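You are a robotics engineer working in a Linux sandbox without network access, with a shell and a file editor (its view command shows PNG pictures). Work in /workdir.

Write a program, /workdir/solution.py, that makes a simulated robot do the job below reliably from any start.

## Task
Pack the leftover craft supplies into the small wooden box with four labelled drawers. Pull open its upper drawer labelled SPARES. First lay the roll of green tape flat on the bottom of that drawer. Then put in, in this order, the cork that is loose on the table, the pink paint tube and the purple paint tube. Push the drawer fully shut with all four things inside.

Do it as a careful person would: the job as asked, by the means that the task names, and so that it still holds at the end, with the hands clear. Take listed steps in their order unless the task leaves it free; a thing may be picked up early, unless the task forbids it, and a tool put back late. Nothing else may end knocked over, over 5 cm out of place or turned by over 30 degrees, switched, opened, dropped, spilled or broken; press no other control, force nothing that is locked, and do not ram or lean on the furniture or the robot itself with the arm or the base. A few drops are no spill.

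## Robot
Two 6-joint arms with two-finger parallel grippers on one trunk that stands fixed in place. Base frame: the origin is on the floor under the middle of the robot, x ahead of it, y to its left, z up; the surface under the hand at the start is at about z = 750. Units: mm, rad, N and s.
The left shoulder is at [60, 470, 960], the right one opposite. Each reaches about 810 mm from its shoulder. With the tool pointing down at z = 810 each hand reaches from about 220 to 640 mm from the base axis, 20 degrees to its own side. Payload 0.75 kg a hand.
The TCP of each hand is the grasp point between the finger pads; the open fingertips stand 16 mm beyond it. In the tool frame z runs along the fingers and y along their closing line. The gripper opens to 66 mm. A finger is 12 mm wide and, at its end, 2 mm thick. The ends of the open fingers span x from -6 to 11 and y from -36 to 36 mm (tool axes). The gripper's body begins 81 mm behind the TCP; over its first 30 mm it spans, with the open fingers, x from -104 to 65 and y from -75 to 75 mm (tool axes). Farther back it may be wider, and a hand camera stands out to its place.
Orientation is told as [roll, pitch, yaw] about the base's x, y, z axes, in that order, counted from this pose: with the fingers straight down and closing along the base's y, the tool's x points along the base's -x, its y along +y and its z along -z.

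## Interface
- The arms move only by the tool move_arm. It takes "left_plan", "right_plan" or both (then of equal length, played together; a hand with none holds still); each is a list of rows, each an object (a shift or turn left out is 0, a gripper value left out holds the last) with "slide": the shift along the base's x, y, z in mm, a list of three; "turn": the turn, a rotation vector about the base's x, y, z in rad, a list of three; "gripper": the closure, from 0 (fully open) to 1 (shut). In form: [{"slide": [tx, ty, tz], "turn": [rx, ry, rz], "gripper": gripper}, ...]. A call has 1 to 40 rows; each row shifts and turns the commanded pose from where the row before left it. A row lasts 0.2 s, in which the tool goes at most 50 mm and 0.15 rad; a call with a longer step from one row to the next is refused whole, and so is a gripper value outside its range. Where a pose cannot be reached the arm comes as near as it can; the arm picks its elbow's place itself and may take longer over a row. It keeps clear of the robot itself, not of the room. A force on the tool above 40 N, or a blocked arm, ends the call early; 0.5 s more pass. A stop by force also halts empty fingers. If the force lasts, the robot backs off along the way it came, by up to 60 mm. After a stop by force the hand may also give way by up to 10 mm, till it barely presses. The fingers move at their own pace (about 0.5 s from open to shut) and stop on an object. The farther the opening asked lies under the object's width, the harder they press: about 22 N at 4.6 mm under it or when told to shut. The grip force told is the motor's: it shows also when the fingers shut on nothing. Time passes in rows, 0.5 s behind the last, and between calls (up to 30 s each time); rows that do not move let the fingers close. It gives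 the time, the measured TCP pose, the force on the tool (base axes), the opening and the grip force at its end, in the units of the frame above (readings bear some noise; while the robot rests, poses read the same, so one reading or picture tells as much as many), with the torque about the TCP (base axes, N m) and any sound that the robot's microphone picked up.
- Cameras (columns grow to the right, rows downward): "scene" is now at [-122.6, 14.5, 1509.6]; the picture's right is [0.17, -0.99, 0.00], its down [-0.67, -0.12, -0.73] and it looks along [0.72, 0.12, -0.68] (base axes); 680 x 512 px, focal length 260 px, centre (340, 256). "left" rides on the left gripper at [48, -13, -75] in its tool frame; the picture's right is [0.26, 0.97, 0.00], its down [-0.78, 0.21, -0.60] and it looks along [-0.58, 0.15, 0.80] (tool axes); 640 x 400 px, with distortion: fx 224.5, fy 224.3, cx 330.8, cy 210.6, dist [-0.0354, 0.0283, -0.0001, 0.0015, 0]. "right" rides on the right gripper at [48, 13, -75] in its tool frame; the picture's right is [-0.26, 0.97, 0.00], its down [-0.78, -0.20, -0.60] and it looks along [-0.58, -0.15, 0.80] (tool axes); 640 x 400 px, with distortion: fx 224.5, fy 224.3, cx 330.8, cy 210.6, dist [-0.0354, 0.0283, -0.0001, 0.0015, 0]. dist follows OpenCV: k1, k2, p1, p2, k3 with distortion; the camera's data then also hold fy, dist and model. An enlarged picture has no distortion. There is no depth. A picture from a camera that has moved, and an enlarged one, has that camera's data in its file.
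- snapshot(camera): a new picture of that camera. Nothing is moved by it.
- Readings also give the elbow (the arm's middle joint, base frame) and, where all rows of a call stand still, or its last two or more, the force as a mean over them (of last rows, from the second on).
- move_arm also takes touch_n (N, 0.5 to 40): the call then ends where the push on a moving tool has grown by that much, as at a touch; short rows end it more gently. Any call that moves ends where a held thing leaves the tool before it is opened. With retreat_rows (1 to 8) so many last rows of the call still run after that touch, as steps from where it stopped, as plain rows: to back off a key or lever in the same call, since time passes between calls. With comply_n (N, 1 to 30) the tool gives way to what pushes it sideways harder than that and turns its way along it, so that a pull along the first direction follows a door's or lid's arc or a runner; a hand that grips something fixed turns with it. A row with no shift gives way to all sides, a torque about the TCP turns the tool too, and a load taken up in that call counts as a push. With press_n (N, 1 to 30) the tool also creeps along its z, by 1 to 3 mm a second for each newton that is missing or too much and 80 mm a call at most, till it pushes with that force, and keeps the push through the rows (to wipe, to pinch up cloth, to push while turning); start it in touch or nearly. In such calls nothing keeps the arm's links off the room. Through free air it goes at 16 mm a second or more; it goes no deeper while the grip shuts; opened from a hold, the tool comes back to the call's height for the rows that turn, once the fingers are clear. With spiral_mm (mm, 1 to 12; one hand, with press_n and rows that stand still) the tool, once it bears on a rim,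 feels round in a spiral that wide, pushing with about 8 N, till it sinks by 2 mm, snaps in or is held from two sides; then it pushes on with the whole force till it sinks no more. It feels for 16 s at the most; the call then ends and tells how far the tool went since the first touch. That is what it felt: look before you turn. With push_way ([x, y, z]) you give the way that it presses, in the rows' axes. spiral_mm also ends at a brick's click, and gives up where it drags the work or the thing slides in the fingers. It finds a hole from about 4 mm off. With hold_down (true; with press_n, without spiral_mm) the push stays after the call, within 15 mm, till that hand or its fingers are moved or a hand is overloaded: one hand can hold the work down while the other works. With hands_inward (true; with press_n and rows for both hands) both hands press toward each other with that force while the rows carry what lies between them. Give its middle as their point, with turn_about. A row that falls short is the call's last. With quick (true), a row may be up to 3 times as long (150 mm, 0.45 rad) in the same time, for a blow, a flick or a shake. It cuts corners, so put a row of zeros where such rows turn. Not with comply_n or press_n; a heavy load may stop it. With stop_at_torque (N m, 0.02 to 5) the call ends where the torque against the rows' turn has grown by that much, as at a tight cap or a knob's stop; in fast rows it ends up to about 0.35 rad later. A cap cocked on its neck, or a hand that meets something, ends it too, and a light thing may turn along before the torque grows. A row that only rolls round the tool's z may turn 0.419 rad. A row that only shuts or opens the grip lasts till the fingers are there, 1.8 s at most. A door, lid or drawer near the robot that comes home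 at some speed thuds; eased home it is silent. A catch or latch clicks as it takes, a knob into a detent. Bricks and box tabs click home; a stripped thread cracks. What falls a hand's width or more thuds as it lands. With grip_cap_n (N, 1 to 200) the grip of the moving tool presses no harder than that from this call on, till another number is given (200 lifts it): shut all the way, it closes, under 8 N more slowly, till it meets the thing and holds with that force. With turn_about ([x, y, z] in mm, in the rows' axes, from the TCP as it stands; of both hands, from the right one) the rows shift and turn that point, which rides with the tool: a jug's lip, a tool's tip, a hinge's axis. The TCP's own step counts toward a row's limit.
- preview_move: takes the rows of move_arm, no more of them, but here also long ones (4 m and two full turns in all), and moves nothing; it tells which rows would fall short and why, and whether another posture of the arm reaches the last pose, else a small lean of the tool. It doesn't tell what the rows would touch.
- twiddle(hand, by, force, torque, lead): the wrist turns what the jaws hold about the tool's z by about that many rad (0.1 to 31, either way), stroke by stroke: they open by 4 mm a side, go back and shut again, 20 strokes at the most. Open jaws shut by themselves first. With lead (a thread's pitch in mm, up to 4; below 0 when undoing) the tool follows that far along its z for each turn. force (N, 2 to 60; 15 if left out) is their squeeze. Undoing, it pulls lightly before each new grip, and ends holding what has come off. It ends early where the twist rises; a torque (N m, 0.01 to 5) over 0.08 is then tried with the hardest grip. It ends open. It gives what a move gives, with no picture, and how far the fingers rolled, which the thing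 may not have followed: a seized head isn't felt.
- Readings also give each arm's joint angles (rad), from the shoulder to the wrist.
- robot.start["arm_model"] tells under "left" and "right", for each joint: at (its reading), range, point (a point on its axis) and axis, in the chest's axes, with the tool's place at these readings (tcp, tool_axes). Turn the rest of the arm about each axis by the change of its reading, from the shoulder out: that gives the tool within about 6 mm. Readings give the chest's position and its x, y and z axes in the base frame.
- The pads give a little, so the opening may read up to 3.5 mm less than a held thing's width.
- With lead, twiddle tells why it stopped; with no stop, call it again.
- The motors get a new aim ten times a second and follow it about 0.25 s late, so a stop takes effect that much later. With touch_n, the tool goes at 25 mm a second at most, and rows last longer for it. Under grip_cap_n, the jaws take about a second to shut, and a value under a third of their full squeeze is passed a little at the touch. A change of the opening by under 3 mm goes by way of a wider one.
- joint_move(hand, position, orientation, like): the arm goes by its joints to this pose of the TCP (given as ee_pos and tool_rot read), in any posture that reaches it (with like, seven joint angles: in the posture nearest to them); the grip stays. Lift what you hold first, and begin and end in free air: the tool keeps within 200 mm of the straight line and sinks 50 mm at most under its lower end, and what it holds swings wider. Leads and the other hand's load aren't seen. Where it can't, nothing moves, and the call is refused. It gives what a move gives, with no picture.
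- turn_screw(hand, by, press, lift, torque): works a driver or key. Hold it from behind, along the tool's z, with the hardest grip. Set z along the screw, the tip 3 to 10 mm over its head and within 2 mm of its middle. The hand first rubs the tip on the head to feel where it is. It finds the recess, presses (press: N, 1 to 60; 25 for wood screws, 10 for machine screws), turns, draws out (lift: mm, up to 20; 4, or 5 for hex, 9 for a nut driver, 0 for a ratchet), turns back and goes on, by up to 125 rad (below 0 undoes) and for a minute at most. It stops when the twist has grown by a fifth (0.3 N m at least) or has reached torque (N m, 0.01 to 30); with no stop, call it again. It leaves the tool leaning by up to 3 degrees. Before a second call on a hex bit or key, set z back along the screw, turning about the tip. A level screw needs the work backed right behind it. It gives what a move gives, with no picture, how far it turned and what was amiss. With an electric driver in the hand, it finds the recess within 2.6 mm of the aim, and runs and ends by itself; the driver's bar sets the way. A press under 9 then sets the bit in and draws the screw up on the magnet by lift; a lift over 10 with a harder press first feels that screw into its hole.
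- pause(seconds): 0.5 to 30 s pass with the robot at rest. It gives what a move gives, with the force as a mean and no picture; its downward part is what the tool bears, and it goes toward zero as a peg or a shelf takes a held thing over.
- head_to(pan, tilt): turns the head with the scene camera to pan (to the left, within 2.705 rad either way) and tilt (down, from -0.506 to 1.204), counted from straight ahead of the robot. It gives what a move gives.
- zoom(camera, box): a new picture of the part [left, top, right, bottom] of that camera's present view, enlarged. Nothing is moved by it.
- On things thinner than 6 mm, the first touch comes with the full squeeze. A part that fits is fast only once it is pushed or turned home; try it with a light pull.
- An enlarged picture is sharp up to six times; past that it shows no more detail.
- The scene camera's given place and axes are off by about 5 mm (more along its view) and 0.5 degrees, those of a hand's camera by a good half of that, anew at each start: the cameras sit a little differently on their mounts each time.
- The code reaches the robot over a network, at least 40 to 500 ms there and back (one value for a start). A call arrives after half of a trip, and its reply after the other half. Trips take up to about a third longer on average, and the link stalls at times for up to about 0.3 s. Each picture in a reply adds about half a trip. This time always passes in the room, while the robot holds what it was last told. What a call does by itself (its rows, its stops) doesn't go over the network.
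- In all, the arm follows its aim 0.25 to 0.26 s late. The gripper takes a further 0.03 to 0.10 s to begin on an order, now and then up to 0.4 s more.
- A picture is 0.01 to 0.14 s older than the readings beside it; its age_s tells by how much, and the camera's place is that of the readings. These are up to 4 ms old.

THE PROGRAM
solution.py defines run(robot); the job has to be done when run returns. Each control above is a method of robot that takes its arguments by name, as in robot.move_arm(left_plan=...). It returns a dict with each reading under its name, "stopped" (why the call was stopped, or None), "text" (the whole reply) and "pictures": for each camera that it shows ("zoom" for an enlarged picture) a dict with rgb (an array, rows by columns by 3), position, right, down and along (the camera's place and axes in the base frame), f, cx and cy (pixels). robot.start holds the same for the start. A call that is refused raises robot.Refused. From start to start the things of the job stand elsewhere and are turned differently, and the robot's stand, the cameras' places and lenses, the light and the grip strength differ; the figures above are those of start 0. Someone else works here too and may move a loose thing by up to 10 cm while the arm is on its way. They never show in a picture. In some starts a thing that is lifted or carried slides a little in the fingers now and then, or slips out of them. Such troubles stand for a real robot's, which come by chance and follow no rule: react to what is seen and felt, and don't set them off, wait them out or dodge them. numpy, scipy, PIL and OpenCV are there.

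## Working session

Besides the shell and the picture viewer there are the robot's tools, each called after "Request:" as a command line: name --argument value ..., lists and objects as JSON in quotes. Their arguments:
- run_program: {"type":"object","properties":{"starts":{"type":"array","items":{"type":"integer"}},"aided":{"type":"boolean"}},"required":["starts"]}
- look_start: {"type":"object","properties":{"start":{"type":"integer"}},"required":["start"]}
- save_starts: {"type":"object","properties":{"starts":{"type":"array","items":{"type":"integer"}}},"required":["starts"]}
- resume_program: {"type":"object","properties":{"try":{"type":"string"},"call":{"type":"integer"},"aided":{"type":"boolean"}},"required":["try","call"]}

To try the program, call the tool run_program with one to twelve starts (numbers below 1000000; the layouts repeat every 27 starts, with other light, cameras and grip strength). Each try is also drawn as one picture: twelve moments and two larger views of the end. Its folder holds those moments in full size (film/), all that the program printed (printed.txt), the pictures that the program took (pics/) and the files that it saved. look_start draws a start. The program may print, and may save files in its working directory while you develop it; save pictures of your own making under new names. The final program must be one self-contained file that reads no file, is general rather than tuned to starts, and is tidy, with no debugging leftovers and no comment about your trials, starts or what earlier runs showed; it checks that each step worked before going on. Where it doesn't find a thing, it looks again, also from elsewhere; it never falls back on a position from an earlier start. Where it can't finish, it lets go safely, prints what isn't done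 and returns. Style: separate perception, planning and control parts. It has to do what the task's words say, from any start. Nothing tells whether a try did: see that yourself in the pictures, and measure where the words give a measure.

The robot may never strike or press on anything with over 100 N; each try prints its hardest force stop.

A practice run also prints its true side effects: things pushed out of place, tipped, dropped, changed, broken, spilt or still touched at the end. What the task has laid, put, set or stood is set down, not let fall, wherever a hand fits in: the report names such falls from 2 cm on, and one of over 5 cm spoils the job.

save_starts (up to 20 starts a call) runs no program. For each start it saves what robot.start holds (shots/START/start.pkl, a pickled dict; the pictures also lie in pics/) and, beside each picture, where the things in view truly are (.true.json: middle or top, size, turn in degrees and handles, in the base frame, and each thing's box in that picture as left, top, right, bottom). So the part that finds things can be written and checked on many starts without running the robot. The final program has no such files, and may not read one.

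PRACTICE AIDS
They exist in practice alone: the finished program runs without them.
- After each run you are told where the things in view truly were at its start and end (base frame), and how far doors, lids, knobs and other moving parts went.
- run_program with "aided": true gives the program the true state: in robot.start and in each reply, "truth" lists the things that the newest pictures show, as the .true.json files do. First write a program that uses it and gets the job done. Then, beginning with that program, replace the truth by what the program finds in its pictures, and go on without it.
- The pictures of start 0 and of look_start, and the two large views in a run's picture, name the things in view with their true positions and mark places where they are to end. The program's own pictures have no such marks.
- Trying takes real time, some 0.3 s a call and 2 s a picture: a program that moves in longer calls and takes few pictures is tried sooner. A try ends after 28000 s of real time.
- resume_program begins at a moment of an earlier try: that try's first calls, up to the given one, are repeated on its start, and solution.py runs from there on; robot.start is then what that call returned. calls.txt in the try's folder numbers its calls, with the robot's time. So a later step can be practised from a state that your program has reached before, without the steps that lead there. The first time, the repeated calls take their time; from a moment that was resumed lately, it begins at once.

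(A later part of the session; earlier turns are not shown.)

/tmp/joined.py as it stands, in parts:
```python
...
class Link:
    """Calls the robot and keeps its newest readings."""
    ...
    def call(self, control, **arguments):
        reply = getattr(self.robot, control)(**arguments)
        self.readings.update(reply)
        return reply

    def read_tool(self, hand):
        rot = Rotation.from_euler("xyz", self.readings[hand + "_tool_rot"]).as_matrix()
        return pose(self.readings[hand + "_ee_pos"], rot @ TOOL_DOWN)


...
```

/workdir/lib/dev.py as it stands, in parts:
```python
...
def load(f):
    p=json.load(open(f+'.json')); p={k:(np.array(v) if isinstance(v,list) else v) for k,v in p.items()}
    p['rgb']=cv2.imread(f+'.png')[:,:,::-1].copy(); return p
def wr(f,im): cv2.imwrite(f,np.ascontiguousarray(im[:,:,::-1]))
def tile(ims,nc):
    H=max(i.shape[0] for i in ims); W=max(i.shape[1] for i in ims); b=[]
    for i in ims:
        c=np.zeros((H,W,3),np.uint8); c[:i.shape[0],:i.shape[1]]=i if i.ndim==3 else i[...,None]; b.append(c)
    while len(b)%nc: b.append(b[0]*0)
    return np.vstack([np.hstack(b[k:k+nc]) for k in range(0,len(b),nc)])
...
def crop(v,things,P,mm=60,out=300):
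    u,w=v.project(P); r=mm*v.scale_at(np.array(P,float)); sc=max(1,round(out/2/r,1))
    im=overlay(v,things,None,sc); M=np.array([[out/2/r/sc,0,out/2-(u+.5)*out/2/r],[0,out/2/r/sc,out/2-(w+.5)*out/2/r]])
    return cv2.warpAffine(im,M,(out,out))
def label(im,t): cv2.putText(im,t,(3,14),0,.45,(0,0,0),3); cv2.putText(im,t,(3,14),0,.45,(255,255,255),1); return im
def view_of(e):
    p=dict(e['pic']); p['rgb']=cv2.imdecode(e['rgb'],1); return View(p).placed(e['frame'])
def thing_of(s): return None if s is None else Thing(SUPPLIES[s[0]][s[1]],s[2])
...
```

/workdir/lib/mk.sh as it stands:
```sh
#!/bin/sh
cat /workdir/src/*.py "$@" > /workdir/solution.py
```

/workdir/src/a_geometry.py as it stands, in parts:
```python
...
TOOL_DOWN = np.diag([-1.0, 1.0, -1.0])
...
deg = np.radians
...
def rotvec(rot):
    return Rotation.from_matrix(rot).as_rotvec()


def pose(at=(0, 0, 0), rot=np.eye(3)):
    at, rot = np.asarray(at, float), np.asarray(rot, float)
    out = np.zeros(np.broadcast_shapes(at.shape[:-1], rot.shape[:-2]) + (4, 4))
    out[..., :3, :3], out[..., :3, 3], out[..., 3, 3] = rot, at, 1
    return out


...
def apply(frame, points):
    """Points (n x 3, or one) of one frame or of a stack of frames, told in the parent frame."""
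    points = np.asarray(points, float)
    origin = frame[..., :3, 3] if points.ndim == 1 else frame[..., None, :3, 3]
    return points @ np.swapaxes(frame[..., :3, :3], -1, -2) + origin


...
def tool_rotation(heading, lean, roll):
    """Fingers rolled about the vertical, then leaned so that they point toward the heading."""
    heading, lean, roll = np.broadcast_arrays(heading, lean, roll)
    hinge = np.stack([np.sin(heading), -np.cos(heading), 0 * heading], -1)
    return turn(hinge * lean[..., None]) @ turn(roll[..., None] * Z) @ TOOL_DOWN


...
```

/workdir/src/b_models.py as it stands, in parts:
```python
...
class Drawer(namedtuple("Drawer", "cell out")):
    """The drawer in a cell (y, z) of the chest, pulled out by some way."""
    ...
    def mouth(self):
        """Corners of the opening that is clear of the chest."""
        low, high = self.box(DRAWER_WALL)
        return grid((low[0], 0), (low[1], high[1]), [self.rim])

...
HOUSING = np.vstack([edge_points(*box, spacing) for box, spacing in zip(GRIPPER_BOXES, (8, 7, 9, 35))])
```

```bash
cd /workdir && grep -nE "PLAN|PLACE|INDRAWER|SLID|STICKS|RETREAT|fit_camera|drawer out|TEXT" runs/016_start8/trace.txt | cut -c1-200 | head -150
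```

```text
1:0   fit_camera __init__<__init__ ('1.00', array([-0.6,  0.8, -0.4]))
2:0   fit_camera __init__<__init__ ('1.00', array([-1.3,  0.2,  0.9]))
5:6   fit_camera anchor_to<find_chest ('0.88', array([-2.7, -0.2,  2.2]))
7:7 drawer out -0.6
22:21 drawer out -0.6
36:35   fit_camera track_chest ('0.90', array([ 0.,  0., -0.]))
38:35 drawer out -0.4
48:37 PLAN tape ('left', '7.6', '', 'lean 8')
51:40   fit_camera chest_in_place<slide_drawer ('0.91', array([-0.6,  0.2,  0.2]))
60:49   fit_camera track_chest ('0.90', array([-0.1, -0.7, -0. ]))
62:49 drawer out 94.8
72:51 PLAN tape ('left', '3.6', '', 'lean 15')
83:62 PLACE tape cost 3.2 clear 6.6 fall 8.0 at [-52.8 -54.7 111.5] ypr [-83.   -1.8  12.5] way [0. 0. 1.]
87:65   fit_camera track_chest<stow ('0.90', array([-0., -0., -0.]))
89:65 drawer out 94.8
100:78 INDRAWER tape ('0.66 0.66', array([-56.4, -55.1, 107.2]), 'top 119', 'tilt 4')
101:79   fit_camera track_chest ('0.91', array([ 0., -0., -0.]))
103:79 drawer out 94.6
111:81 PLAN cork ('left', '6.8', '', 'lean 29')
124:94 PLACE cork cost 2.9 clear 6.0 fall 4.9 at [-54.4 -55.5 114.9] ypr [85.2 -8.   4.6] way [0.  0.4 1. ]
128:97   fit_camera track_chest<stow ('0.90', array([-0.1, -0. , -0. ]))
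130:97 drawer out 94.4
141:109 INDRAWER cork ('0.65 0.84', array([-53.5, -52.7, 112.6]), 'top 130', 'tilt 6')
142:110   fit_camera track_chest ('0.91', array([ 0.1, -0. , -0. ]))
144:110 drawer out 94.4
150:112 PLAN pink tube ('right', '6.6', '', 'lean 28')
162:124 PLACE pink tube cost 5.2 clear 7.0 fall 10.7 at [-31.1 -54.3 128.7] ypr [ 0.9 23.1  8. ] way [-0.4 -0.1  1. ]
166:127   fit_camera track_chest<stow ('0.90', array([-0.,  0., -0.]))
168:127 drawer out 94.4
179:140 INDRAWER pink tube ('0.55 1.00', array([-19.2, -55.5, 120.6]), 'top 154', 'tilt 33')
180:141   fit_camera track_chest ('0.89', array([ 0.,  0., -0.]))
182:141 drawer out 94.6
186:143 PLAN purple tube ('right', '44.5', '', 'lean 22')
199:156 PLACE purple tube cost 65.0 clear 0.9 fall 29.1 at [-39.  -70.4 147.9] ypr [ 1.1 -0.4 -4.5] way [-0.1  0.   1. ]
201:158 RETREAT the purple tube does not fit in as it is held
205:161 TEXT right hand out of reach, approached as far as the arm can: row 3 (row 3: the arm would meet the robot's body; short by 4.0 mm and 0.0 rad)
207:162 TEXT right hand out of reach, approached as far as the arm can: row 3 (row 3: the arm would meet the robot's body; short by 4.0 mm and 0.0 rad)
209:164 TEXT heard: thud
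213:167   fit_camera track_chest ('0.90', array([-0., -0., -0.]))
215:167 drawer out 94.6
219:169 PLAN purple tube None
236:186 TEXT left hand out of reach, approached as far as the arm can: row 2 (row 2: the arm would meet the robot's body; short by 4.0 mm and 0.0 rad)
241:191   fit_camera track_chest ('0.90', array([ 0.,  0., -0.]))
243:191 drawer out 94.6
247:193 PLAN purple tube None
269:216   fit_camera track_chest ('0.90', array([-0., -0., -0.]))
271:216 drawer out 94.6
275:218 PLAN purple tube None
296:240   fit_camera track_chest ('0.91', array([ 0.,  0., -0.]))
298:240 drawer out 94.6
302:242 PLAN purple tube None
323:264   fit_camera track_chest ('0.90', array([-0., -0., -0.]))
325:264 drawer out 94.6
329:266 PLAN purple tube ('left', '0.4', 'aside', 'lean 18')
350:288   fit_camera track_chest ('0.89', array([-0., -0., -0.]))
352:288 drawer out 94.4
356:290 PLAN purple tube None
377:312   fit_camera track_chest ('0.89', array([-0.,  0., -0.]))
379:312 drawer out 94.6
383:314 PLAN purple tube None
405:337   fit_camera track_chest ('0.89', array([ 0.,  0., -0.]))
407:337 drawer out 94.6
411:339 PLAN purple tube None
432:361   fit_camera track_chest ('0.90', array([-0., -0., -0.]))
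434:361 drawer out 94.6
438:363 PLAN purple tube None
459:385   fit_camera track_chest ('0.90', array([-0.,  0., -0.]))
461:385 drawer out 94.6
465:387 PLAN purple tube None
487:410   fit_camera track_chest ('0.89', array([ 0., -0., -0.]))
489:410 drawer out 94.6
493:412 PLAN purple tube None
514:434   fit_camera track_chest ('0.89', array([ 0.,  0., -0.]))
516:434 drawer out 94.6
520:436 PLAN purple tube None
541:458   fit_camera track_chest ('0.90', array([-0.,  0., -0.]))
543:458 drawer out 94.6
547:460 PLAN purple tube None
568:482   fit_camera track_chest ('0.91', array([-0.,  0., -0.]))
570:482 drawer out 94.6
574:484 PLAN purple tube None
595:506   fit_camera track_chest ('0.90', array([-0., -0., -0.]))
597:506 drawer out 94.4
601:508 PLAN purple tube None
623:531   fit_camera track_chest ('0.90', array([-0.,  0., -0.]))
625:531 drawer out 94.4
629:533 PLAN purple tube None
650:555   fit_camera track_chest ('0.89', array([ 0., -0., -0.]))
652:555 drawer out 94.4
656:557 PLAN purple tube None
677:579   fit_camera track_chest ('0.90', array([-0.,  0., -0.]))
679:579 drawer out 94.4
683:581 PLAN purple tube None
705:604   fit_camera track_chest ('0.89', array([ 0., -0., -0.]))
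707:604 drawer out 94.6
711:606 PLAN purple tube None
733:629   fit_camera track_chest ('0.90', array([-0.,  0., -0.]))
735:629 drawer out 94.6
739:631 PLAN purple tube None
760:653   fit_camera track_chest ('0.90', array([ 0., -0., -0.]))
762:653 drawer out 94.6
766:655 PLAN purple tube None
787:677   fit_camera track_chest ('0.90', array([-0., -0., -0.]))
789:677 drawer out 94.6
793:679 PLAN purple tube None
814:701   fit_camera track_chest ('0.90', array([ 0., -0., -0.]))
816:701 drawer out 94.6
820:703 PLAN purple tube None
841:725   fit_camera track_chest ('0.88', array([ 0.,  0., -0.]))
843:725 drawer out 94.6
847:727 PLAN purple tube None
868:749   fit_camera track_chest ('0.89', array([-0.,  0., -0.]))
870:749 drawer out 94.6
874:751 PLAN purple tube None
895:773   fit_camera track_chest ('0.90', array([ 0., -0., -0.]))
897:773 drawer out 94.6
901:775 PLAN purple tube None
923:798   fit_camera track_chest ('0.91', array([ 0.,  0., -0.]))
925:798 drawer out 94.6
929:800 PLAN purple tube None
950:822   fit_camera track_chest ('0.88', array([ 0., -0., -0.]))
952:822 drawer out 94.6
956:824 PLAN purple tube None
977:846   fit_camera track_chest ('0.90', array([-0.,  0., -0.]))
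979:846 drawer out 94.4
983:848 PLAN purple tube None
1004:870   fit_camera track_chest ('0.88', array([ 0., -0., -0.]))
1006:870 drawer out 94.6
1010:872 PLAN purple tube ('right', '0.4', 'aside', 'lean 18')
1031:894   fit_camera track_chest ('0.90', array([-0.,  0., -0.]))
1033:894 drawer out 94.6
1037:896 PLAN purple tube ('right', '49.4', '', 'lean 15')
1051:910 PLACE purple tube cost 53.4 clear 2.5 fall 30.8 at [ -8.3 -51.  130.6] ypr [-54.2  21.9  24.7] way [-0.6  0.   1. ]
1055:913   fit_camera track_chest<stow ('0.90', array([-0.1, -0. , -0. ]))
1057:913 drawer out 94.4
1068:926 INDRAWER purple tube ('0.56 0.93', array([  3.3, -50.7, 115.3]), 'top 137', 'tilt 115')
```

View /workdir/runs/016_start8/film.png

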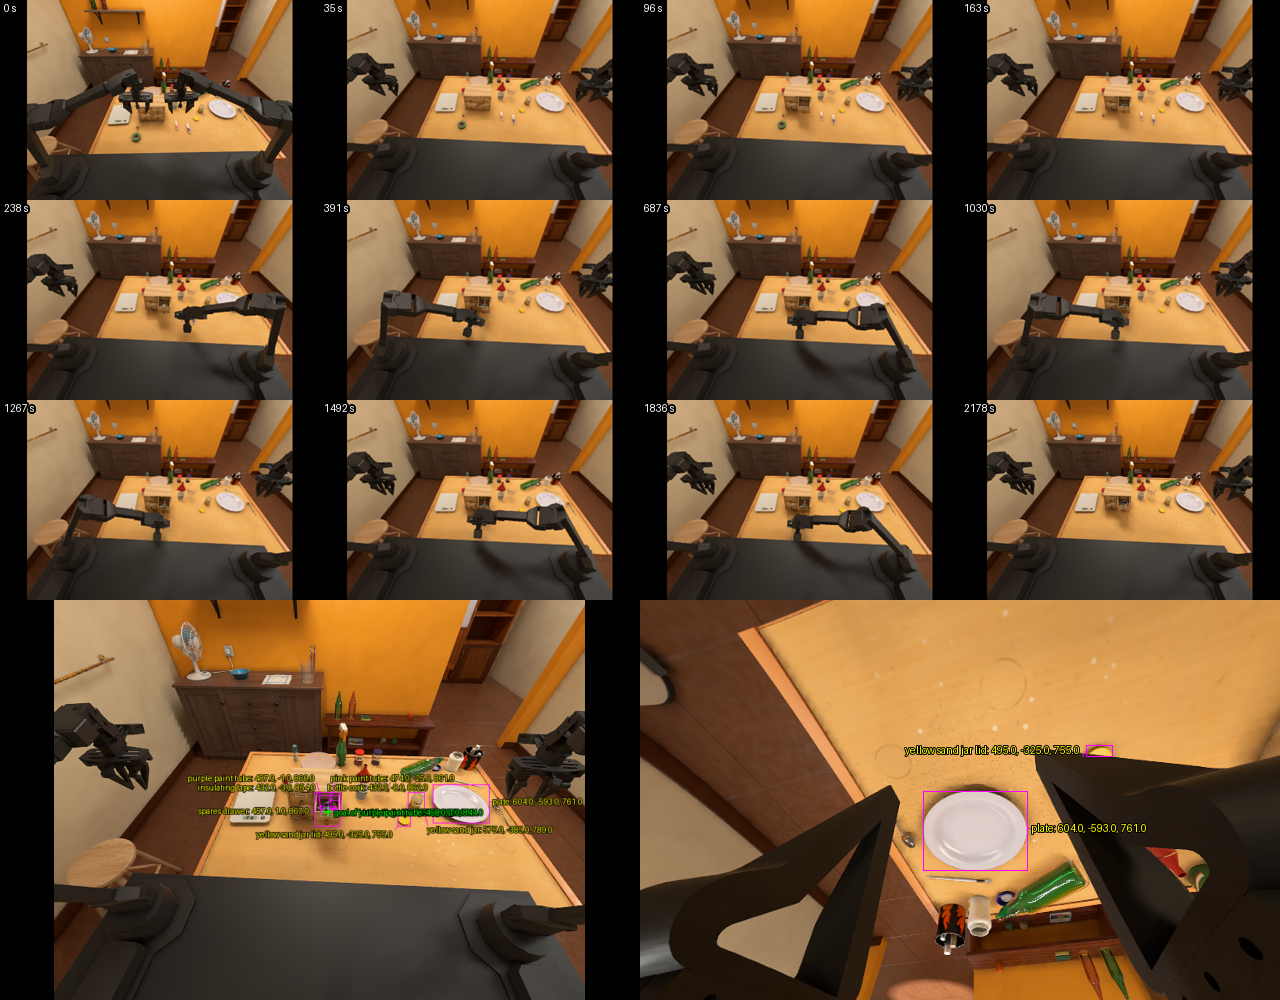

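```bash
cd /workdir && for s in 10 23 12; do echo == $s; grep -nE "PLAN|PLACE|INDRAWER|SLID|STICKS|RETREAT|chest_in_place|TEXT" runs/016_start$s/trace.txt | cut -c1-200; done
cat > lib/indrawer.py <<'E'
exec(open('/workdir/lib/dev.py').read())
ims=[]
for d in sys.argv[2:]:
    L=pickle.load(open(f'/workdir/runs/{d}/log.pkl','rb'))
    for i,e in enumerate(L):
        if 'look_in_drawer' in e['tag'] and e['cam']=='zoom':
            h=L[i-1]; dr=Drawer(*e['drawer']); P=dr.mouth.mean(axis=0)-Z*35
            th=thing_of(e['fits'][-1][1]) if e['fits'] else None
            if th is not None and sys.argv[1]!='all' and sys.argv[1] not in th.body.name: continue
            for x in (h,e):
                v=view_of(x); ims.append(label(crop(v,[th],P,75,320),f"{d[-7:]} {x['n']} {th and th.body.name} {e['fits'] and e['fits'][-1][2] and round(e['fits'][-1][2],2)}"))
wr('/workdir/view/indrawer.png',tile(ims,4))
E
python lib/indrawer.py tube 016_start8 016_start10 016_start23 016_start12
```

```text
== 10
48:37 PLAN tape ('left', '15.3', '', 'lean 24')
51:40   fit_camera chest_in_place<slide_drawer ('0.98', array([-0.2,  0.2, -0.2]))
73:52 PLAN tape ('left', '14.5', '', 'lean 22')
85:64 PLACE tape cost 13.2 clear 5.3 fall 15.5 at [-34.3 -56.  119. ] ypr [-77.6  -3.4  28. ] way [-0.3  0.   1. ]
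102:80 INDRAWER tape ('0.70 0.75', array([-39.8, -55.6, 107.6]), 'top 120', 'tilt 5')
113:83 PLAN cork ('left', '23.2', '', 'lean 52')
126:96 PLACE cork cost 20.7 clear 5.6 fall 22.8 at [-40.7 -57.4 132.8] ypr [-47.   17.3   0. ] way [-0.2  0.2  1. ]
143:111 INDRAWER cork ('0.70 0.81', array([-41.6, -56.9, 112.4]), 'top 131', 'tilt 15')
152:114 PLAN pink tube ('right', '9.8', '', 'lean 53')
165:127 PLACE pink tube cost 5.4 clear 6.4 fall 10.2 at [-29.6 -35.4 128.2] ypr [13.3 20.   8.9] way [-0.4 -0.2  1. ]
182:142 INDRAWER pink tube ('0.59 0.92', array([-20.4, -28.4, 126.7]), 'top 141', 'tilt 10')
189:145 PLAN purple tube ('right', '16.0', '', 'lean 48')
202:158 PLACE purple tube cost 11.9 clear 5.7 fall 16.1 at [-20.4 -45.1 135. ] ypr [-0.8 14.3 16.6] way [-0.9 -0.2  1. ]
219:173 INDRAWER purple tube ('0.49 0.87', array([-37.4, -38.7, 129.3]), 'top 159', 'tilt 136')
225:177   fit_camera chest_in_place<slide_drawer ('1.00', array([ 0.1, -0.1, -0.6]))
232:184   fit_camera chest_in_place<slide_drawer ('0.97', array([-0.2,  0.3, -0.1]))
234:186   fit_camera chest_in_place<slide_drawer ('0.95', array([-0.2,  0.4,  0.5]))
236:188   fit_camera chest_in_place<slide_drawer ('0.99', array([-0.8,  0.5,  0.5]))
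238:190   fit_camera chest_in_place<slide_drawer ('0.96', array([-1.2,  0.5,  0.6]))
== 23
48:37 PLAN tape ('left', '8.4', '', 'lean 18')
51:40   fit_camera chest_in_place<slide_drawer ('1.00', array([-0.4,  0.4,  0.4]))
74:53 PLAN tape ('left', '7.8', '', 'lean 17')
86:65 PLACE tape cost 6.5 clear 6.5 fall 12.0 at [-42.1 -55.1 115.5] ypr [-82.5  -3.5  20.8] way [-0.2  0.2  1. ]
103:81 INDRAWER tape ('0.72 0.74', array([-41.7, -55.1, 108.3]), 'top 120', 'tilt 4')
114:84 PLAN cork ('left', '13.1', '', 'lean 41')
127:97 PLACE cork cost 12.6 clear 6.1 fall 19.2 at [-40.  -53.2 129.2] ypr [96.2 -7.6 -4.2] way [-0.2  0.2  1. ]
144:112 INDRAWER cork ('0.78 0.88', array([-38.4, -52.1, 112.5]), 'top 129', 'tilt 6')
153:115 PLAN pink tube ('right', '1.3', 'aside', 'lean 18')
156:118   fit_camera chest_in_place<slide_drawer ('1.00', array([-0.1,  0.3, -0.2]))
175:131 PLAN pink tube ('right', '1.3', 'aside', 'lean 17')
204:155 PLAN pink tube ('left', '9.2', '', 'lean 37')
217:168 PLACE pink tube cost 6.4 clear 6.8 fall 13.0 at [-30.6 -69.9 131. ] ypr [ -7.6  14.5 -13. ] way [-0.4  0.3  1. ]
234:183 INDRAWER pink tube ('0.61 0.74', array([-29.7, -76.3, 118.3]), 'top 125', 'tilt 4')
241:186 PLAN purple tube ('right', '1.4', 'aside', 'lean 18')
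267:209 PLAN purple tube ('left', '9.5', '', 'lean 37')
279:221 PLACE purple tube cost 7.4 clear 6.8 fall 13.5 at [-22.3 -60.4 132.4] ypr [ -3.8  15.7 -15.2] way [-0.8  0.2  1. ]
296:236 INDRAWER purple tube ('0.63 1.00', array([-20.3, -75.5, 124.5]), 'top 162', 'tilt 38')
297:236 STICKS OUT
307:244 INDRAWER purple tube ('0.64 1.00', array([-20. , -75.5, 124.4]), 'top 162', 'tilt 38')
308:244 STICKS OUT
309:244 PLAN purple tube None
== 12
48:37 PLAN tape ('right', '11.6', '', 'lean 37')
51:40   fit_camera chest_in_place<slide_drawer ('0.92', array([-0.7,  0. , -0.2]))
73:52 PLAN tape ('right', '10.1', '', 'lean 38')
86:65 PLACE tape cost 5.8 clear 6.5 fall 11.5 at [-51.2 -48.1 115. ] ypr [-102.5  -15.8   12.6] way [-0.  -0.1  1. ]
103:81 INDRAWER tape ('0.65 0.64', array([-53.6, -46.7, 106.4]), 'top 118', 'tilt 3')
114:84 PLAN cork ('left', '0.0', 'aside', 'lean 0')
144:107 PLAN cork ('right', '4.0', '', 'lean 8')
155:118 PLACE cork cost 3.0 clear 6.0 fall 4.8 at [-51.4 -48.6 114.8] ypr [ 88.7 -10.3   4.9] way [-0.  -0.4  1. ]
172:133 INDRAWER cork ('0.69 0.78', array([-51.7, -45.9, 111.1]), 'top 128', 'tilt 5')
181:136 PLAN pink tube ('right', '5.4', '', 'lean 28')
194:149 PLACE pink tube cost 4.4 clear 6.9 fall 10.0 at [-29.6 -53.1 128. ] ypr [-1.2 19.8  6.5] way [-0.4 -0.1  1. ]
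211:165 INDRAWER pink tube ('0.71 0.82', array([-20.9, -61.6, 117.6]), 'top 125', 'tilt 4')
218:168 PLAN purple tube ('right', '7.3', '', 'lean 35')
231:181 PLACE purple tube cost 5.2 clear 6.7 fall 9.4 at [-30.3 -37.3 128.3] ypr [-173.   -24.2  -16.5] way [-0.5 -0.2  1. ]
248:197 INDRAWER purple tube ('0.54 1.00', array([-13. , -23.1, 129.1]), 'top 170', 'tilt 98')
254:201   fit_camera chest_in_place<slide_drawer ('1.00', array([ 0.6, -0.2, -0.6]))
261:208   fit_camera chest_in_place<slide_drawer ('0.98', array([ 0.1,  0.1, -0. ]))
263:210   fit_camera chest_in_place<slide_drawer ('0.94', array([-0.1,  0.3,  0.1]))
265:212   fit_camera chest_in_place<slide_drawer ('0.88', array([0.1, 0.2, 0.5]))
267:214   fit_camera chest_in_place<slide_drawer ('0.89', array([-0.5,  0.3,  0.4]))
269:216   fit_camera chest_in_place<slide_drawer ('0.92', array([-1. , -0. ,  0.5]))
```

View /workdir/view/indrawer.png

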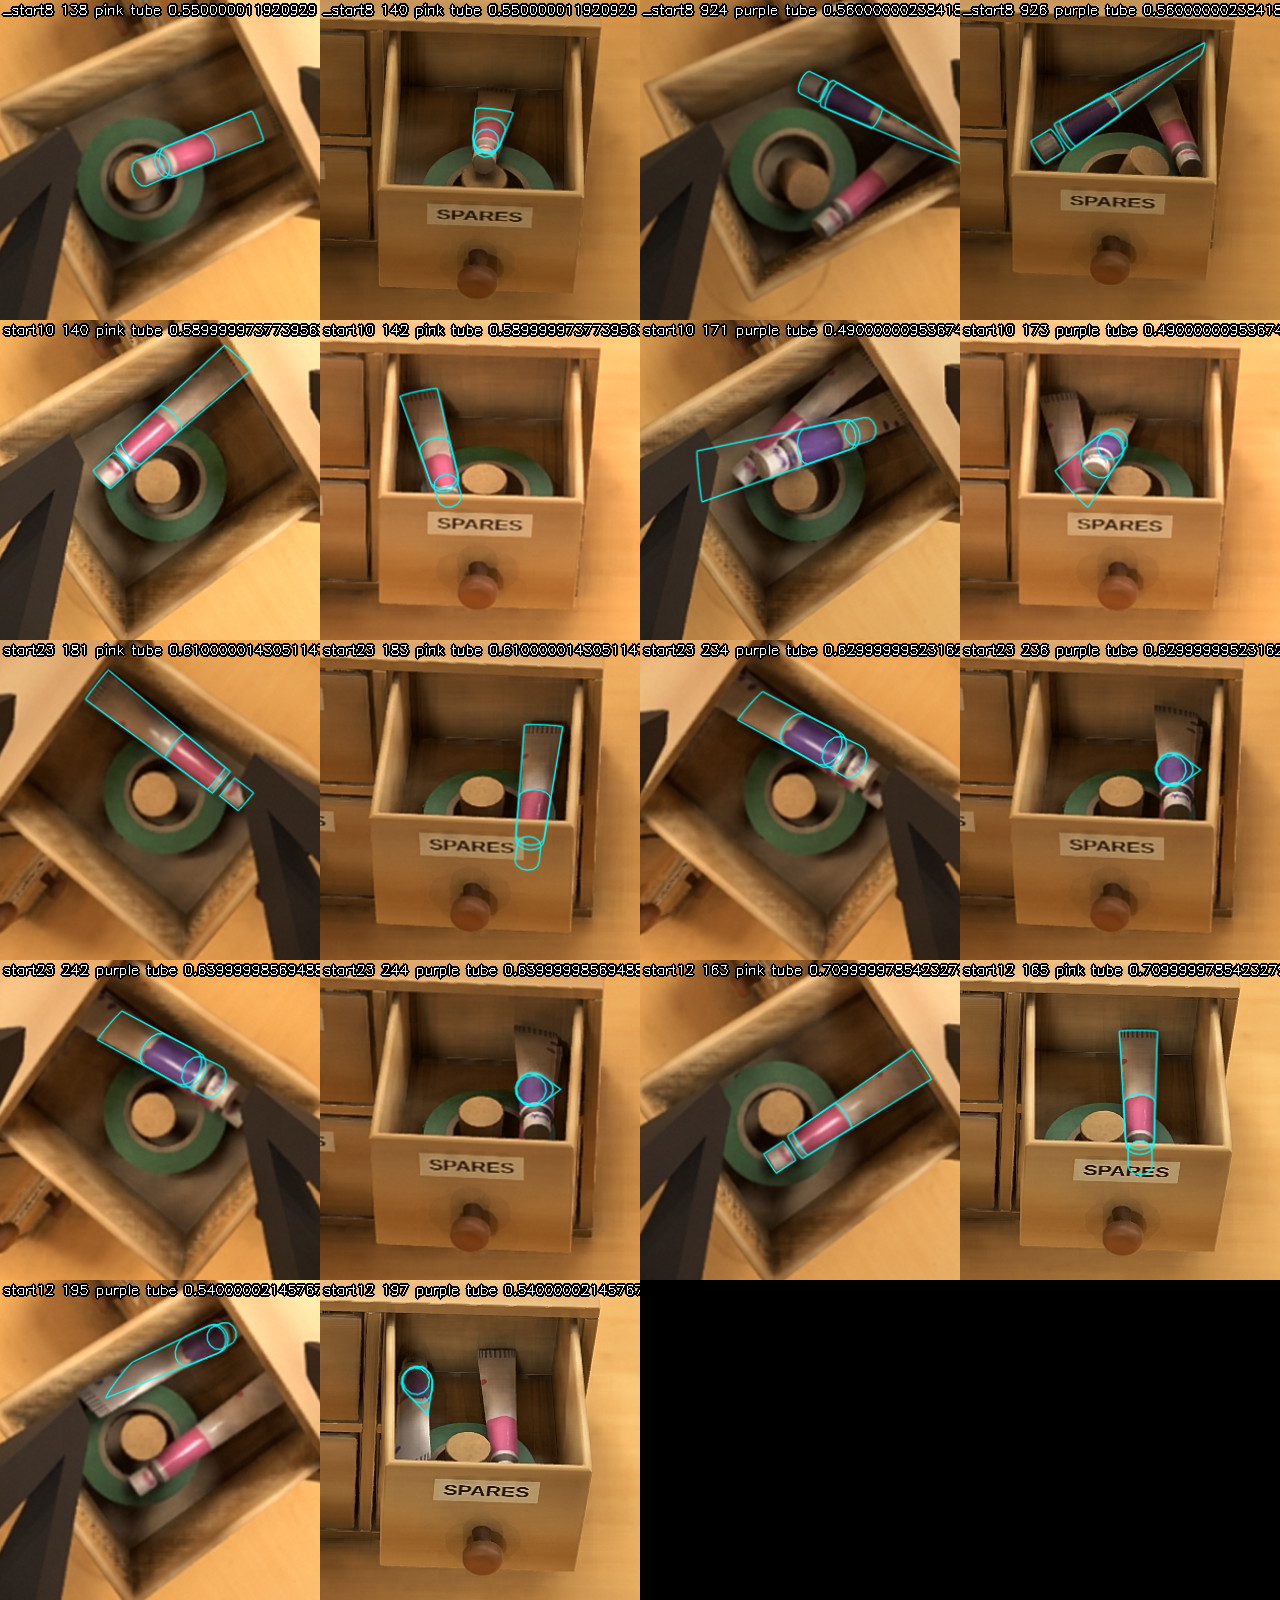

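```bash
cd /workdir && sed -n 186,240p runs/016_start8/trace.txt | cut -c1-190; sed -n 160,166p runs/016_start8/calls.txt | cut -c1-250
```

```text
143 PLAN purple tube ('right', '44.5', '', 'lean 22')
144 travel<take r 17 [-133.6 -291.3   67. ] err [-7.2 -0.   2.8] 1.7 F [1.0, 4.5, 6.9] w 65.8 el 2.27 
145 take<pack opening 66.0 -> 65.8 tcp [-140.9 -291.3   68.7]
146   fit look_at<take purple tube moved [-2.2  2.   0. ] [ 0.   0.  -0.1] 0.77 0.93
147 take<pack opening 36.2 -> 36.6 tcp [-141.2 -291.7   68.3]
148 take<pack r 3 [-127.  -289.1   45.8] err [-5.4  0.1  1.4] 1.2 F [-8.4, -8.0, 5.6] w 36.6 el 2.24 
149 take<pack r 1 [-127.  -289.1   45.8] err [-2.8  1.7  1. ] 0.8 F [-6.4, -5.2, 6.4] w 36.6 el 2.24 
150 take<pack r 1 [-127.  -289.1   45.8] err [-2.1  0.7  0.2] 0.6 F [-8.2, -8.8, 3.9] w 36.6 el 2.24 
151   fit look_at<take purple tube moved [ 0.1 -0.4  0. ] [0.  0.  0.2] 0.79 0.94
152 take<pack r 3 [-120.  -289.6   29.1] err [-3.1 -0.8 -0. ] 0.6 F [-8.0, -7.5, 6.9] w 36.6 el 2.23 
153 take<pack r 4 [-114.7 -289.6   16.2] err [-2.9  1.   0.3] 0.5 F [-7.6, -6.4, 8.3] w 36.1 el 2.21 
155 take<pack opening 0 -> 14.7 tcp [-117.6 -287.3   16.4]
156 take<pack r 5 [-122.3 -289.6   49.7] err [0.6 0.7 0.6] 0.3 F [10.0, 8.7, -9.3] w 14.7 el 2.23 
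156 PLACE purple tube cost 65.0 clear 0.9 fall 29.1 at [-39.  -70.4 147.9] ypr [ 1.1 -0.4 -4.5] way [-0.1  0.   1. ]
158 retreat r 3 [-133.6 -291.3   67. ] err [ 2.5 -0.1  0.6] 0.4 F [10.2, 8.5, -9.8] w 14.7 el 2.25 
158 RETREAT the purple tube does not fit in as it is held
159 travel<carry_to r 28 [-188.2  -17.    61.3] err [ 8.5 -1.1 -0.5] 3.1 F [-1.3, -1.9, 4.4] w 14.7 el 1.24 
160   fit look_in_hand<carry_to purple tube moved [-1.1  0.1  2.4] [ 2.2 -1.6  1.1] 0.82 0.68
160   fit look_in_hand<carry_to purple tube moved [-1.8 -0.3  3.8] [2.7 0.6 1.7] 0.82 0.68
161 TEXT right hand out of reach, approached as far as the arm can: row 3 (row 3: the arm would meet the robot's body; short by 4.0 mm and 0.0 rad)
161 set_down r 4 [-188.2  -17.    29.3] err [ 8.5 -0.5 12.5] 2.9 F [0.9, 5.9, 4.9] w 14.7 el 1.25 
162 TEXT right hand out of reach, approached as far as the arm can: row 3 (row 3: the arm would meet the robot's body; short by 4.0 mm and 0.0 rad)
162 set_down r 7 [-188.2  -17.    17.3] err [ 9.3 -0.7 25.2] 3.4 F [-2.0, -3.7, 6.8] w 14.7 el 1.25 
164 TEXT heard: thud
164 let_go<set_down opening 36.2 -> 35.7 tcp [-168.5  -20.4   56.1]
165 set_down r 4 [-209.1  -17.7   68.2] err [14.1  2.4 27. ] 4.4 F [6.5, 23.0, -6.2] w 35.7 el 1.24 
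166 travel<park r 19 [-168.4 -567.8  330.6] err [18.4 -4.5 19.4] 4.5 F [13.6, -2.5, 6.5] w 35.7 el 1.69 
167   fit_camera track_chest ('0.90', array([-0., -0., -0.]))
167 chest moved [-0. -0. -0. -0. -0. -0.] total [-0.3 -0.6 -0.  -0.  -0.   0. ]
167 drawer out 94.6
169   search purple tube (array([-119.4,   -5.9,    5.9]), 0, '0.73 1.00')
169   search purple tube (array([-119.4,   -6. ,    5.9]), 0, '0.73 1.00')
169 loose {'purple tube': array([-119.4,   -6. ,    5.9])}
169 PLAN purple tube None
170 travel<take l 17 [-156.8    5.4   66.9] err [-6.   0.3  3.2] 1.0 F [2.3, -2.3, 5.2] w 65.9 el 1.73 
171 take<pack opening 66.0 -> 65.9 tcp [-162.8    5.6   68.9]
172   fit look_at<take purple tube moved [0.9 1.7 0. ] [ 0.   0.  -0.2] 0.77 1.00
173 take<pack opening 36.2 -> 35.7 tcp [-162.5    5.6   68.7]
174 take<pack l 3 [-147.4    4.6   45.7] err [-3.   1.5  2. ] 0.2 F [-6.2, 10.9, 5.2] w 35.7 el 1.72 
175 take<pack l 1 [-147.4    4.6   45.7] err [-2.4  0.5  1.3] 0.2 F [-6.6, 10.2, 5.4] w 35.7 el 1.72 
176 take<pack l 1 [-147.4    4.6   45.7] err [-0.4  0.   0.9] 0.3 F [-6.5, 13.3, 3.7] w 35.7 el 1.71 
177   fit look_at<take purple tube moved [-0.5  0.1  0. ] [ 0.   0.  -0.2] 0.79 1.00
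178 take<pack l 3 [-141.2    2.8   29.1] err [-2.   1.3 -0.1] 0.2 F [-6.2, 10.5, 5.0] w 35.7 el 1.70 
179 take<pack l 3 [-136.1    1.2   16.2] err [-1.5  0.6  0.6] 0.1 F [-8.9, 11.8, 8.7] w 35.7 el 1.68 
181 take<pack opening 0 -> 16.1 tcp [-138.     1.7   16.7]
182 take<pack l 5 [-143.4    3.5   49.6] err [ 0.2 -0.6  1.7] 0.0 F [7.7, -13.3, -7.6] w 16.1 el 1.69 
183 travel<carry_to l 14 [-171.4  -15.2   61.7] err [-1.3 -0.9 -0.1] 0.5 F [-6.5, 12.4, 3.3] w 16.1 el 1.56 
184   fit look_in_hand<carry_to purple tube moved [-0.   0.8 -0.6] [ 2.8  4.5 -1. ] 0.77 0.70
184   fit look_in_hand<carry_to purple tube moved [-2.5  1.2  5.4] [ 2.8 15.  -2.1] 0.76 0.77
185 set_down<pack l 4 [-171.4  -15.2   29.7] err [-0.1  0.1  3.1] 0.1 F [2.5, -4.7, 7.6] w 16.1 el 1.58 
186 TEXT left hand out of reach, approached as far as the arm can: row 2 (row 2: the arm would meet the robot's body; short by 4.0 mm and 0.0 rad)
186 set_down<pack l 4 [-171.4  -15.2   17.7] err [-0.1  0.3 14.8] 0.1 F [1.7, -3.2, 8.2] w 16.1 el 1.58 
188 let_go<set_down opening 36.2 -> 36.1 tcp [-172.7  -11.4   37.1]
189 set_down<pack l 4 [-192.5  -14.9   68.4] err [ 1.3 -1.  14.9] 0.2 F [6.6, -15.0, -6.0] w 36.1 el 1.59 
190 travel<park l 16 [-172.2  472.2  330.6] err [11.2  8.3 10.6] 1.2 F [12.2, 1.7, 4.9] w 36.1 el 1.79 
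160 345.0 s snapshot
161 347.7 s move_arm
162 349.1 s move_arm
163 350.1 s move_arm
164 351.2 s move_arm
165 352.8 s move_arm
166 360.6 s move_arm
```

```bash
cd /workdir && cat > /tmp/explore.py <<'E'

import pickle,re
def run(robot):
    link=Link(robot); out=[]
    link.call('move_arm',left_plan=[{'slide':[0,40,0]}]*9)
    cur=pose(link.read_tool('right')[:3,3],TOOL_DOWN)
    first=True
    for y in (0,-150):
      for z in (770,820,880):
        for head,lean,roll in ((0,0,0),(0,20,0),(0,40,0),(0,60,0),(0,0,90),(0,20,90),(0,0,170),(0,20,170),(60,30,60),(60,30,-120)):
            T=pose((430,y,z),tool_rotation(*deg([head,lean,roll])))
            rows=[{'slide':[430-cur[0,3],y-cur[1,3],0],'turn':list(rotvec(T[:3,:3]@cur[:3,:3].T))},{'slide':[0,0,z-cur[2,3]]}]+[{'slide':[-7,0,0]}]*38
            try: r=robot.preview_move(right_plan=rows); t=r['text']
            except robot.Refused as e: t='REFUSED '+str(e)
            out.append((y,z,head,lean,roll,t))
            if first: print(t[:900]); first=False
    pickle.dump(out,open('prev.pkl','wb'))
E
lib/mk.sh /tmp/explore.py
```

```text
(no output)
```

Request:
run_program --starts '[8]' --aided true

```text
start 8: the program ran to its end; ended at 17 s after 61 calls; force stops 0; side effects: none; picture: runs/017_start8/film.png
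truly, at the start (base frame, mm): spares drawer middle [544.0, -1.0, 867.0], slid to 0.0 (shut 0.0, open 95.0); insulating tape middle [326.0, 160.0, 759.0], turned 12.0 degrees; bottle cork middle [414.0, 161.0, 766.0], turned 160.0 degrees; pink paint tube middle [434.0, -149.0, 754.0], turned -90.0 degrees; purple paint tube middle [403.0, -240.0, 755.0], turned -90.0 degrees; tubes drawer middle [544.0, 101.0, 867.0], slid to 0.0 (shut 0.0, open 95.0); pink paint tube cap middle [390.0, -149.0, 757.0], turned -90.0 degrees; purple paint tube cap middle [359.0, -240.0, 758.0], turned -90.0 degrees; mini drawer chest middle [550.0, 50.0, 835.0], turned -90.0 degrees; corks drawer middle [544.0, 101.0, 785.0], slid to 0.0 (shut 0.0, open 95.0); kitchen scale tare button middle [472.0, 270.0, 769.0], slid to -0.0 (shut 0.0, open 2.0); sticks drawer middle [544.0, -1.0, 785.0], slid to 0.0 (shut 0.0, open 95.0)
truly, at the end (base frame, mm): spares drawer middle [544.0, -1.0, 867.0], slid to 0.0 (shut 0.0, open 95.0); insulating tape middle [326.0, 160.0, 759.0], turned 12.0 degrees; bottle cork middle [414.0, 161.0, 766.0], turned 160.0 degrees; pink paint tube middle [434.0, -149.0, 754.0], turned -90.0 degrees; purple paint tube middle [403.0, -240.0, 755.0], turned -90.0 degrees; pink paint tube cap middle [390.0, -149.0, 757.0], turned -90.0 degrees; purple paint tube cap middle [359.0, -240.0, 758.0], turned -90.0 degrees; tubes drawer middle [544.0, 101.0, 867.0], slid to 0.0 (shut 0.0, open 95.0); mini drawer chest middle [550.0, 50.0, 835.0], turned -90.0 degrees; sticks drawer middle [544.0, -1.0, 785.0], slid to 0.0 (shut 0.0, open 95.0); kitchen scale tare button middle [472.0, 270.0, 769.0], slid to -0.0 (shut 0.0, open 2.0)
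truly, parts that move: spares drawer slides from 0 (shut) to 95 (open) mm: 0 at the start, 0 to 0 on the way, 0 at the end; tubes drawer slides from 0 (shut) to 95 (open) mm: 0 at the start, 0 to 0 on the way, 0 at the end; corks drawer slides from 0 (shut) to 95 (open) mm: 0 at the start, 0 to 0 on the way, 0 at the end; kitchen scale tare button slides from 0 (shut) to 2 (open) mm: -0 at the start, -0 to -0 on the way, -0 at the end; sticks drawer slides from 0 (shut) to 95 (open) mm: 0 at the start, 0 to 0 on the way, 0 at the end
right hand would fall short: row 1, 2, 35, 36, 37, 38, 39, 40 (row 1: joint 5 at its end (1 is at the shoulder); short by 101.0 mm and 0.0 rad; no clear posture reaches the last pose from here)
```

```bash
cd /workdir && cat > /tmp/an.py <<'E'
exec(open('/workdir/lib/dev.py').read())
import re
for y,z,h,l,r,t in pickle.load(open('/workdir/runs/017_start8/prev.pkl','rb')):
    m=re.search(r'row ([\d, ]+)\(',t)
    rows=[int(k) for k in re.findall(r'\d+',m.group(1))] if m else []
    k=41
    while k-1 in rows: k-=1
    x=430-7*(k-2)
    T=pose((x,y,z),tool_rotation(*deg([h,l,r])))
    why=re.search(r'\(row \d+: ([^;]*)',t)
    H=apply(T,HOUSING); W=apply(T,-Z*247)
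    print(y,z,h,l,r,'x',x,'k',k,'first',rows[:2],why and why.group(1)[:30],'wrist',W.round(),'hous min x under 830/870/910:',[H[H[:,2]<q,0].min().round() if (H[:,2]<q).any() else None for q in (830,870,910,960)])
E
python /tmp/an.py | cut -c1-230 | sed 's/np.float64//g; s/hous min x under 830\/870\/910://'
```

```text
0 770 0 0 0 x 199 k 35 first [1, 2] joint 5 at its end (1 is at th wrist [ 199.    0. 1017.]  [None, (134.0), (134.0), (134.0)]
0 770 0 20 0 x 262 k 26 first [1, 2] the arm is stretched wrist [ 178.    0. 1002.]  [(172.0), (170.0), (170.0), (165.0)]
0 770 0 40 0 x 276 k 24 first [24, 25] the arm would meet the robot's wrist [117.   0. 959.]  [(168.0), (165.0), (123.0), (123.0)]
0 770 0 60 0 x 346 k 14 first [14, 15] the arm would meet the robot's wrist [132.   0. 894.]  [(184.0), (156.0), (156.0), (156.0)]
0 770 0 0 90 x 234 k 30 first [1, 2] joint 5 at its end (1 is at th wrist [ 234.    0. 1017.]  [None, (158.0), (158.0), (158.0)]
0 770 0 20 90 x 269 k 25 first [1, 2] the arm is stretched wrist [ 185.    0. 1002.]  [(166.0), (164.0), (164.0), (164.0)]
0 770 0 0 170 x 206 k 34 first [1, 2] joint 5 at its end (1 is at th wrist [ 206.    0. 1017.]  [None, (89.0), (89.0), (89.0)]
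0 770 0 20 170 x 304 k 20 first [1, 2] joint 5 at its end (1 is at th wrist [ 220.    0. 1002.]  [(158.0), (147.0), (147.0), (147.0)]
0 770 60 30 60 x 262 k 26 first [26, 27] the arm would meet the robot's wrist [ 200. -107.  984.]  [(162.0), (159.0), (159.0), (159.0)]
0 770 60 30 -120 x 325 k 17 first [17, 18] joint 6 at its end (1 is at th wrist [ 263. -107.  984.]  [(222.0), (218.0), (218.0), (218.0)]
0 820 0 0 0 x 185 k 37 first [1, 2] joint 5 at its end (1 is at th wrist [ 185.    0. 1067.]  [None, None, (120.0), (120.0)]
0 820 0 20 0 x 192 k 36 first [1, 2] the arm is stretched wrist [ 108.    0. 1052.]  [None, (106.0), (100.0), (100.0)]
0 820 0 40 0 x 199 k 35 first [35, 36] the arm would meet the robot's wrist [  40.    0. 1009.]  [None, (91.0), (88.0), (46.0)]
0 820 0 60 0 x 276 k 24 first [24, 25] the arm would meet the robot's wrist [ 62.   0. 944.]  [(165.0), (142.0), (86.0), (86.0)]
0 820 0 0 90 x 213 k 33 first [1, 2] joint 5 at its end (1 is at th wrist [ 213.    0. 1067.]  [None, None, (137.0), (137.0)]
0 820 0 20 90 x 234 k 30 first [1, 2] the arm is stretched wrist [ 150.    0. 1052.]  [None, (136.0), (129.0), (129.0)]
0 820 0 0 170 x 192 k 36 first [1, 2] joint 5 at its end (1 is at th wrist [ 192.    0. 1067.]  [None, None, (141.0), (75.0)]
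0 820 0 20 170 x 199 k 35 first [1, 2] joint 5 at its end (1 is at th wrist [ 115.    0. 1052.]  [None, None, (42.0), (42.0)]
0 820 60 30 60 x 227 k 31 first [31, 32] the arm would meet the robot's wrist [ 165. -107. 1034.]  [None, (154.0), (124.0), (124.0)]
0 820 60 30 -120 x 332 k 16 first [16, 17] joint 6 at its end (1 is at th wrist [ 270. -107. 1034.]  [None, (230.0), (225.0), (225.0)]
0 880 0 0 0 x 157 k 41 first [1, 2] joint 5 at its end (1 is at th wrist [ 157.    0. 1127.]  [None, None, None, (92.0)]
0 880 0 20 0 x 157 k 41 first [1, 2] the arm is stretched wrist [  73.    0. 1112.]  [None, None, None, (65.0)]
0 880 0 40 0 x 157 k 41 first [] None wrist [  -2.    0. 1069.]  [None, None, (49.0), (49.0)]
0 880 0 60 0 x 157 k 41 first [] None wrist [ -57.    0. 1004.]  [None, (46.0), (46.0), (-33.0)]
0 880 0 0 90 x 157 k 41 first [1, 2] joint 5 at its end (1 is at th wrist [ 157.    0. 1127.]  [None, None, None, (81.0)]
0 880 0 20 90 x 157 k 41 first [1, 2] the arm is stretched wrist [  73.    0. 1112.]  [None, None, None, (52.0)]
0 880 0 0 170 x 157 k 41 first [1, 2] joint 5 at its end (1 is at th wrist [ 157.    0. 1127.]  [None, None, None, (106.0)]
0 880 0 20 170 x 157 k 41 first [1, 2] joint 5 at its end (1 is at th wrist [  73.    0. 1112.]  [None, None, None, (5.0)]
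0 880 60 30 60 x 157 k 41 first [] None wrist [  95. -107. 1094.]  [None, None, (88.0), (54.0)]
0 880 60 30 -120 x 339 k 15 first [15, 16] joint 6 at its end (1 is at th wrist [ 277. -107. 1094.]  [None, None, (245.0), (232.0)]
-150 770 0 0 0 x 199 k 35 first [35, 36] the arm would meet the robot's wrist [ 199. -150. 1017.]  [None, (134.0), (134.0), (134.0)]
-150 770 0 20 0 x 262 k 26 first [26, 27] the arm would meet the robot's wrist [ 178. -150. 1002.]  [(172.0), (170.0), (170.0), (165.0)]
-150 770 0 40 0 x 276 k 24 first [24, 25] the arm would meet the robot's wrist [ 117. -150.  959.]  [(168.0), (165.0), (123.0), (123.0)]
-150 770 0 60 0 x 339 k 15 first [15, 16] the arm would meet the robot's wrist [ 125. -150.  894.]  [(177.0), (149.0), (149.0), (149.0)]
-150 770 0 0 90 x 234 k 30 first [30, 31] the arm would meet the robot's wrist [ 234. -150. 1017.]  [None, (158.0), (158.0), (158.0)]
-150 770 0 20 90 x 269 k 25 first [25, 26] the arm would meet the robot's wrist [ 185. -150. 1002.]  [(166.0), (164.0), (164.0), (164.0)]
-150 770 0 0 170 x 206 k 34 first [34, 35] the arm would meet the robot's wrist [ 206. -150. 1017.]  [None, (89.0), (89.0), (89.0)]
-150 770 0 20 170 x 304 k 20 first [20, 21] the arm would meet the robot's wrist [ 220. -150. 1002.]  [(158.0), (147.0), (147.0), (147.0)]
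-150 770 60 30 60 x 262 k 26 first [26, 27] the arm would meet the robot's wrist [ 200. -257.  984.]  [(162.0), (159.0), (159.0), (159.0)]
-150 770 60 30 -120 x 269 k 25 first [25, 26] the arm would meet the robot's wrist [ 207. -257.  984.]  [(166.0), (162.0), (162.0), (162.0)]
-150 820 0 0 0 x 185 k 37 first [37, 38] the arm would meet the robot's wrist [ 185. -150. 1067.]  [None, None, (120.0), (120.0)]
-150 820 0 20 0 x 192 k 36 first [36, 37] the arm would meet the robot's wrist [ 108. -150. 1052.]  [None, (106.0), (100.0), (100.0)]
-150 820 0 40 0 x 199 k 35 first [35, 36] the arm would meet the robot's wrist [  40. -150. 1009.]  [None, (91.0), (88.0), (46.0)]
-150 820 0 60 0 x 276 k 24 first [24, 25] the arm would meet the robot's wrist [  62. -150.  944.]  [(165.0), (142.0), (86.0), (86.0)]
-150 820 0 0 90 x 213 k 33 first [33, 34] the arm would meet the robot's wrist [ 213. -150. 1067.]  [None, None, (137.0), (137.0)]
-150 820 0 20 90 x 234 k 30 first [30, 31] the arm would meet the robot's wrist [ 150. -150. 1052.]  [None, (136.0), (129.0), (129.0)]
-150 820 0 0 170 x 192 k 36 first [36, 37] the arm would meet the robot's wrist [ 192. -150. 1067.]  [None, None, (141.0), (75.0)]
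-150 820 0 20 170 x 199 k 35 first [35, 36] the arm would meet the robot's wrist [ 115. -150. 1052.]  [None, None, (42.0), (42.0)]
-150 820 60 30 60 x 227 k 31 first [31, 32] the arm would meet the robot's wrist [ 165. -257. 1034.]  [None, (154.0), (124.0), (124.0)]
-150 820 60 30 -120 x 234 k 30 first [30, 31] joint 6 at its end (1 is at th wrist [ 172. -257. 1034.]  [None, (132.0), (127.0), (127.0)]
-150 880 0 0 0 x 157 k 41 first [] None wrist [ 157. -150. 1127.]  [None, None, None, (92.0)]
-150 880 0 20 0 x 157 k 41 first [] None wrist [  73. -150. 1112.]  [None, None, None, (65.0)]
-150 880 0 40 0 x 157 k 41 first [] None wrist [  -2. -150. 1069.]  [None, None, (49.0), (49.0)]
-150 880 0 60 0 x 157 k 41 first [] None wrist [ -57. -150. 1004.]  [None, (46.0), (46.0), (-33.0)]
-150 880 0 0 90 x 157 k 41 first [] None wrist [ 157. -150. 1127.]  [None, None, None, (81.0)]
-150 880 0 20 90 x 157 k 41 first [] None wrist [  73. -150. 1112.]  [None, None, None, (52.0)]
-150 880 0 0 170 x 157 k 41 first [] None wrist [ 157. -150. 1127.]  [None, None, None, (106.0)]
-150 880 0 20 170 x 157 k 41 first [] None wrist [  73. -150. 1112.]  [None, None, None, (5.0)]
-150 880 60 30 60 x 157 k 41 first [] None wrist [  95. -257. 1094.]  [None, None, (88.0), (54.0)]
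-150 880 60 30 -120 x 241 k 29 first [29, 30] joint 6 at its end (1 is at th wrist [ 179. -257. 1094.]  [None, None, (147.0), (134.0)]
```

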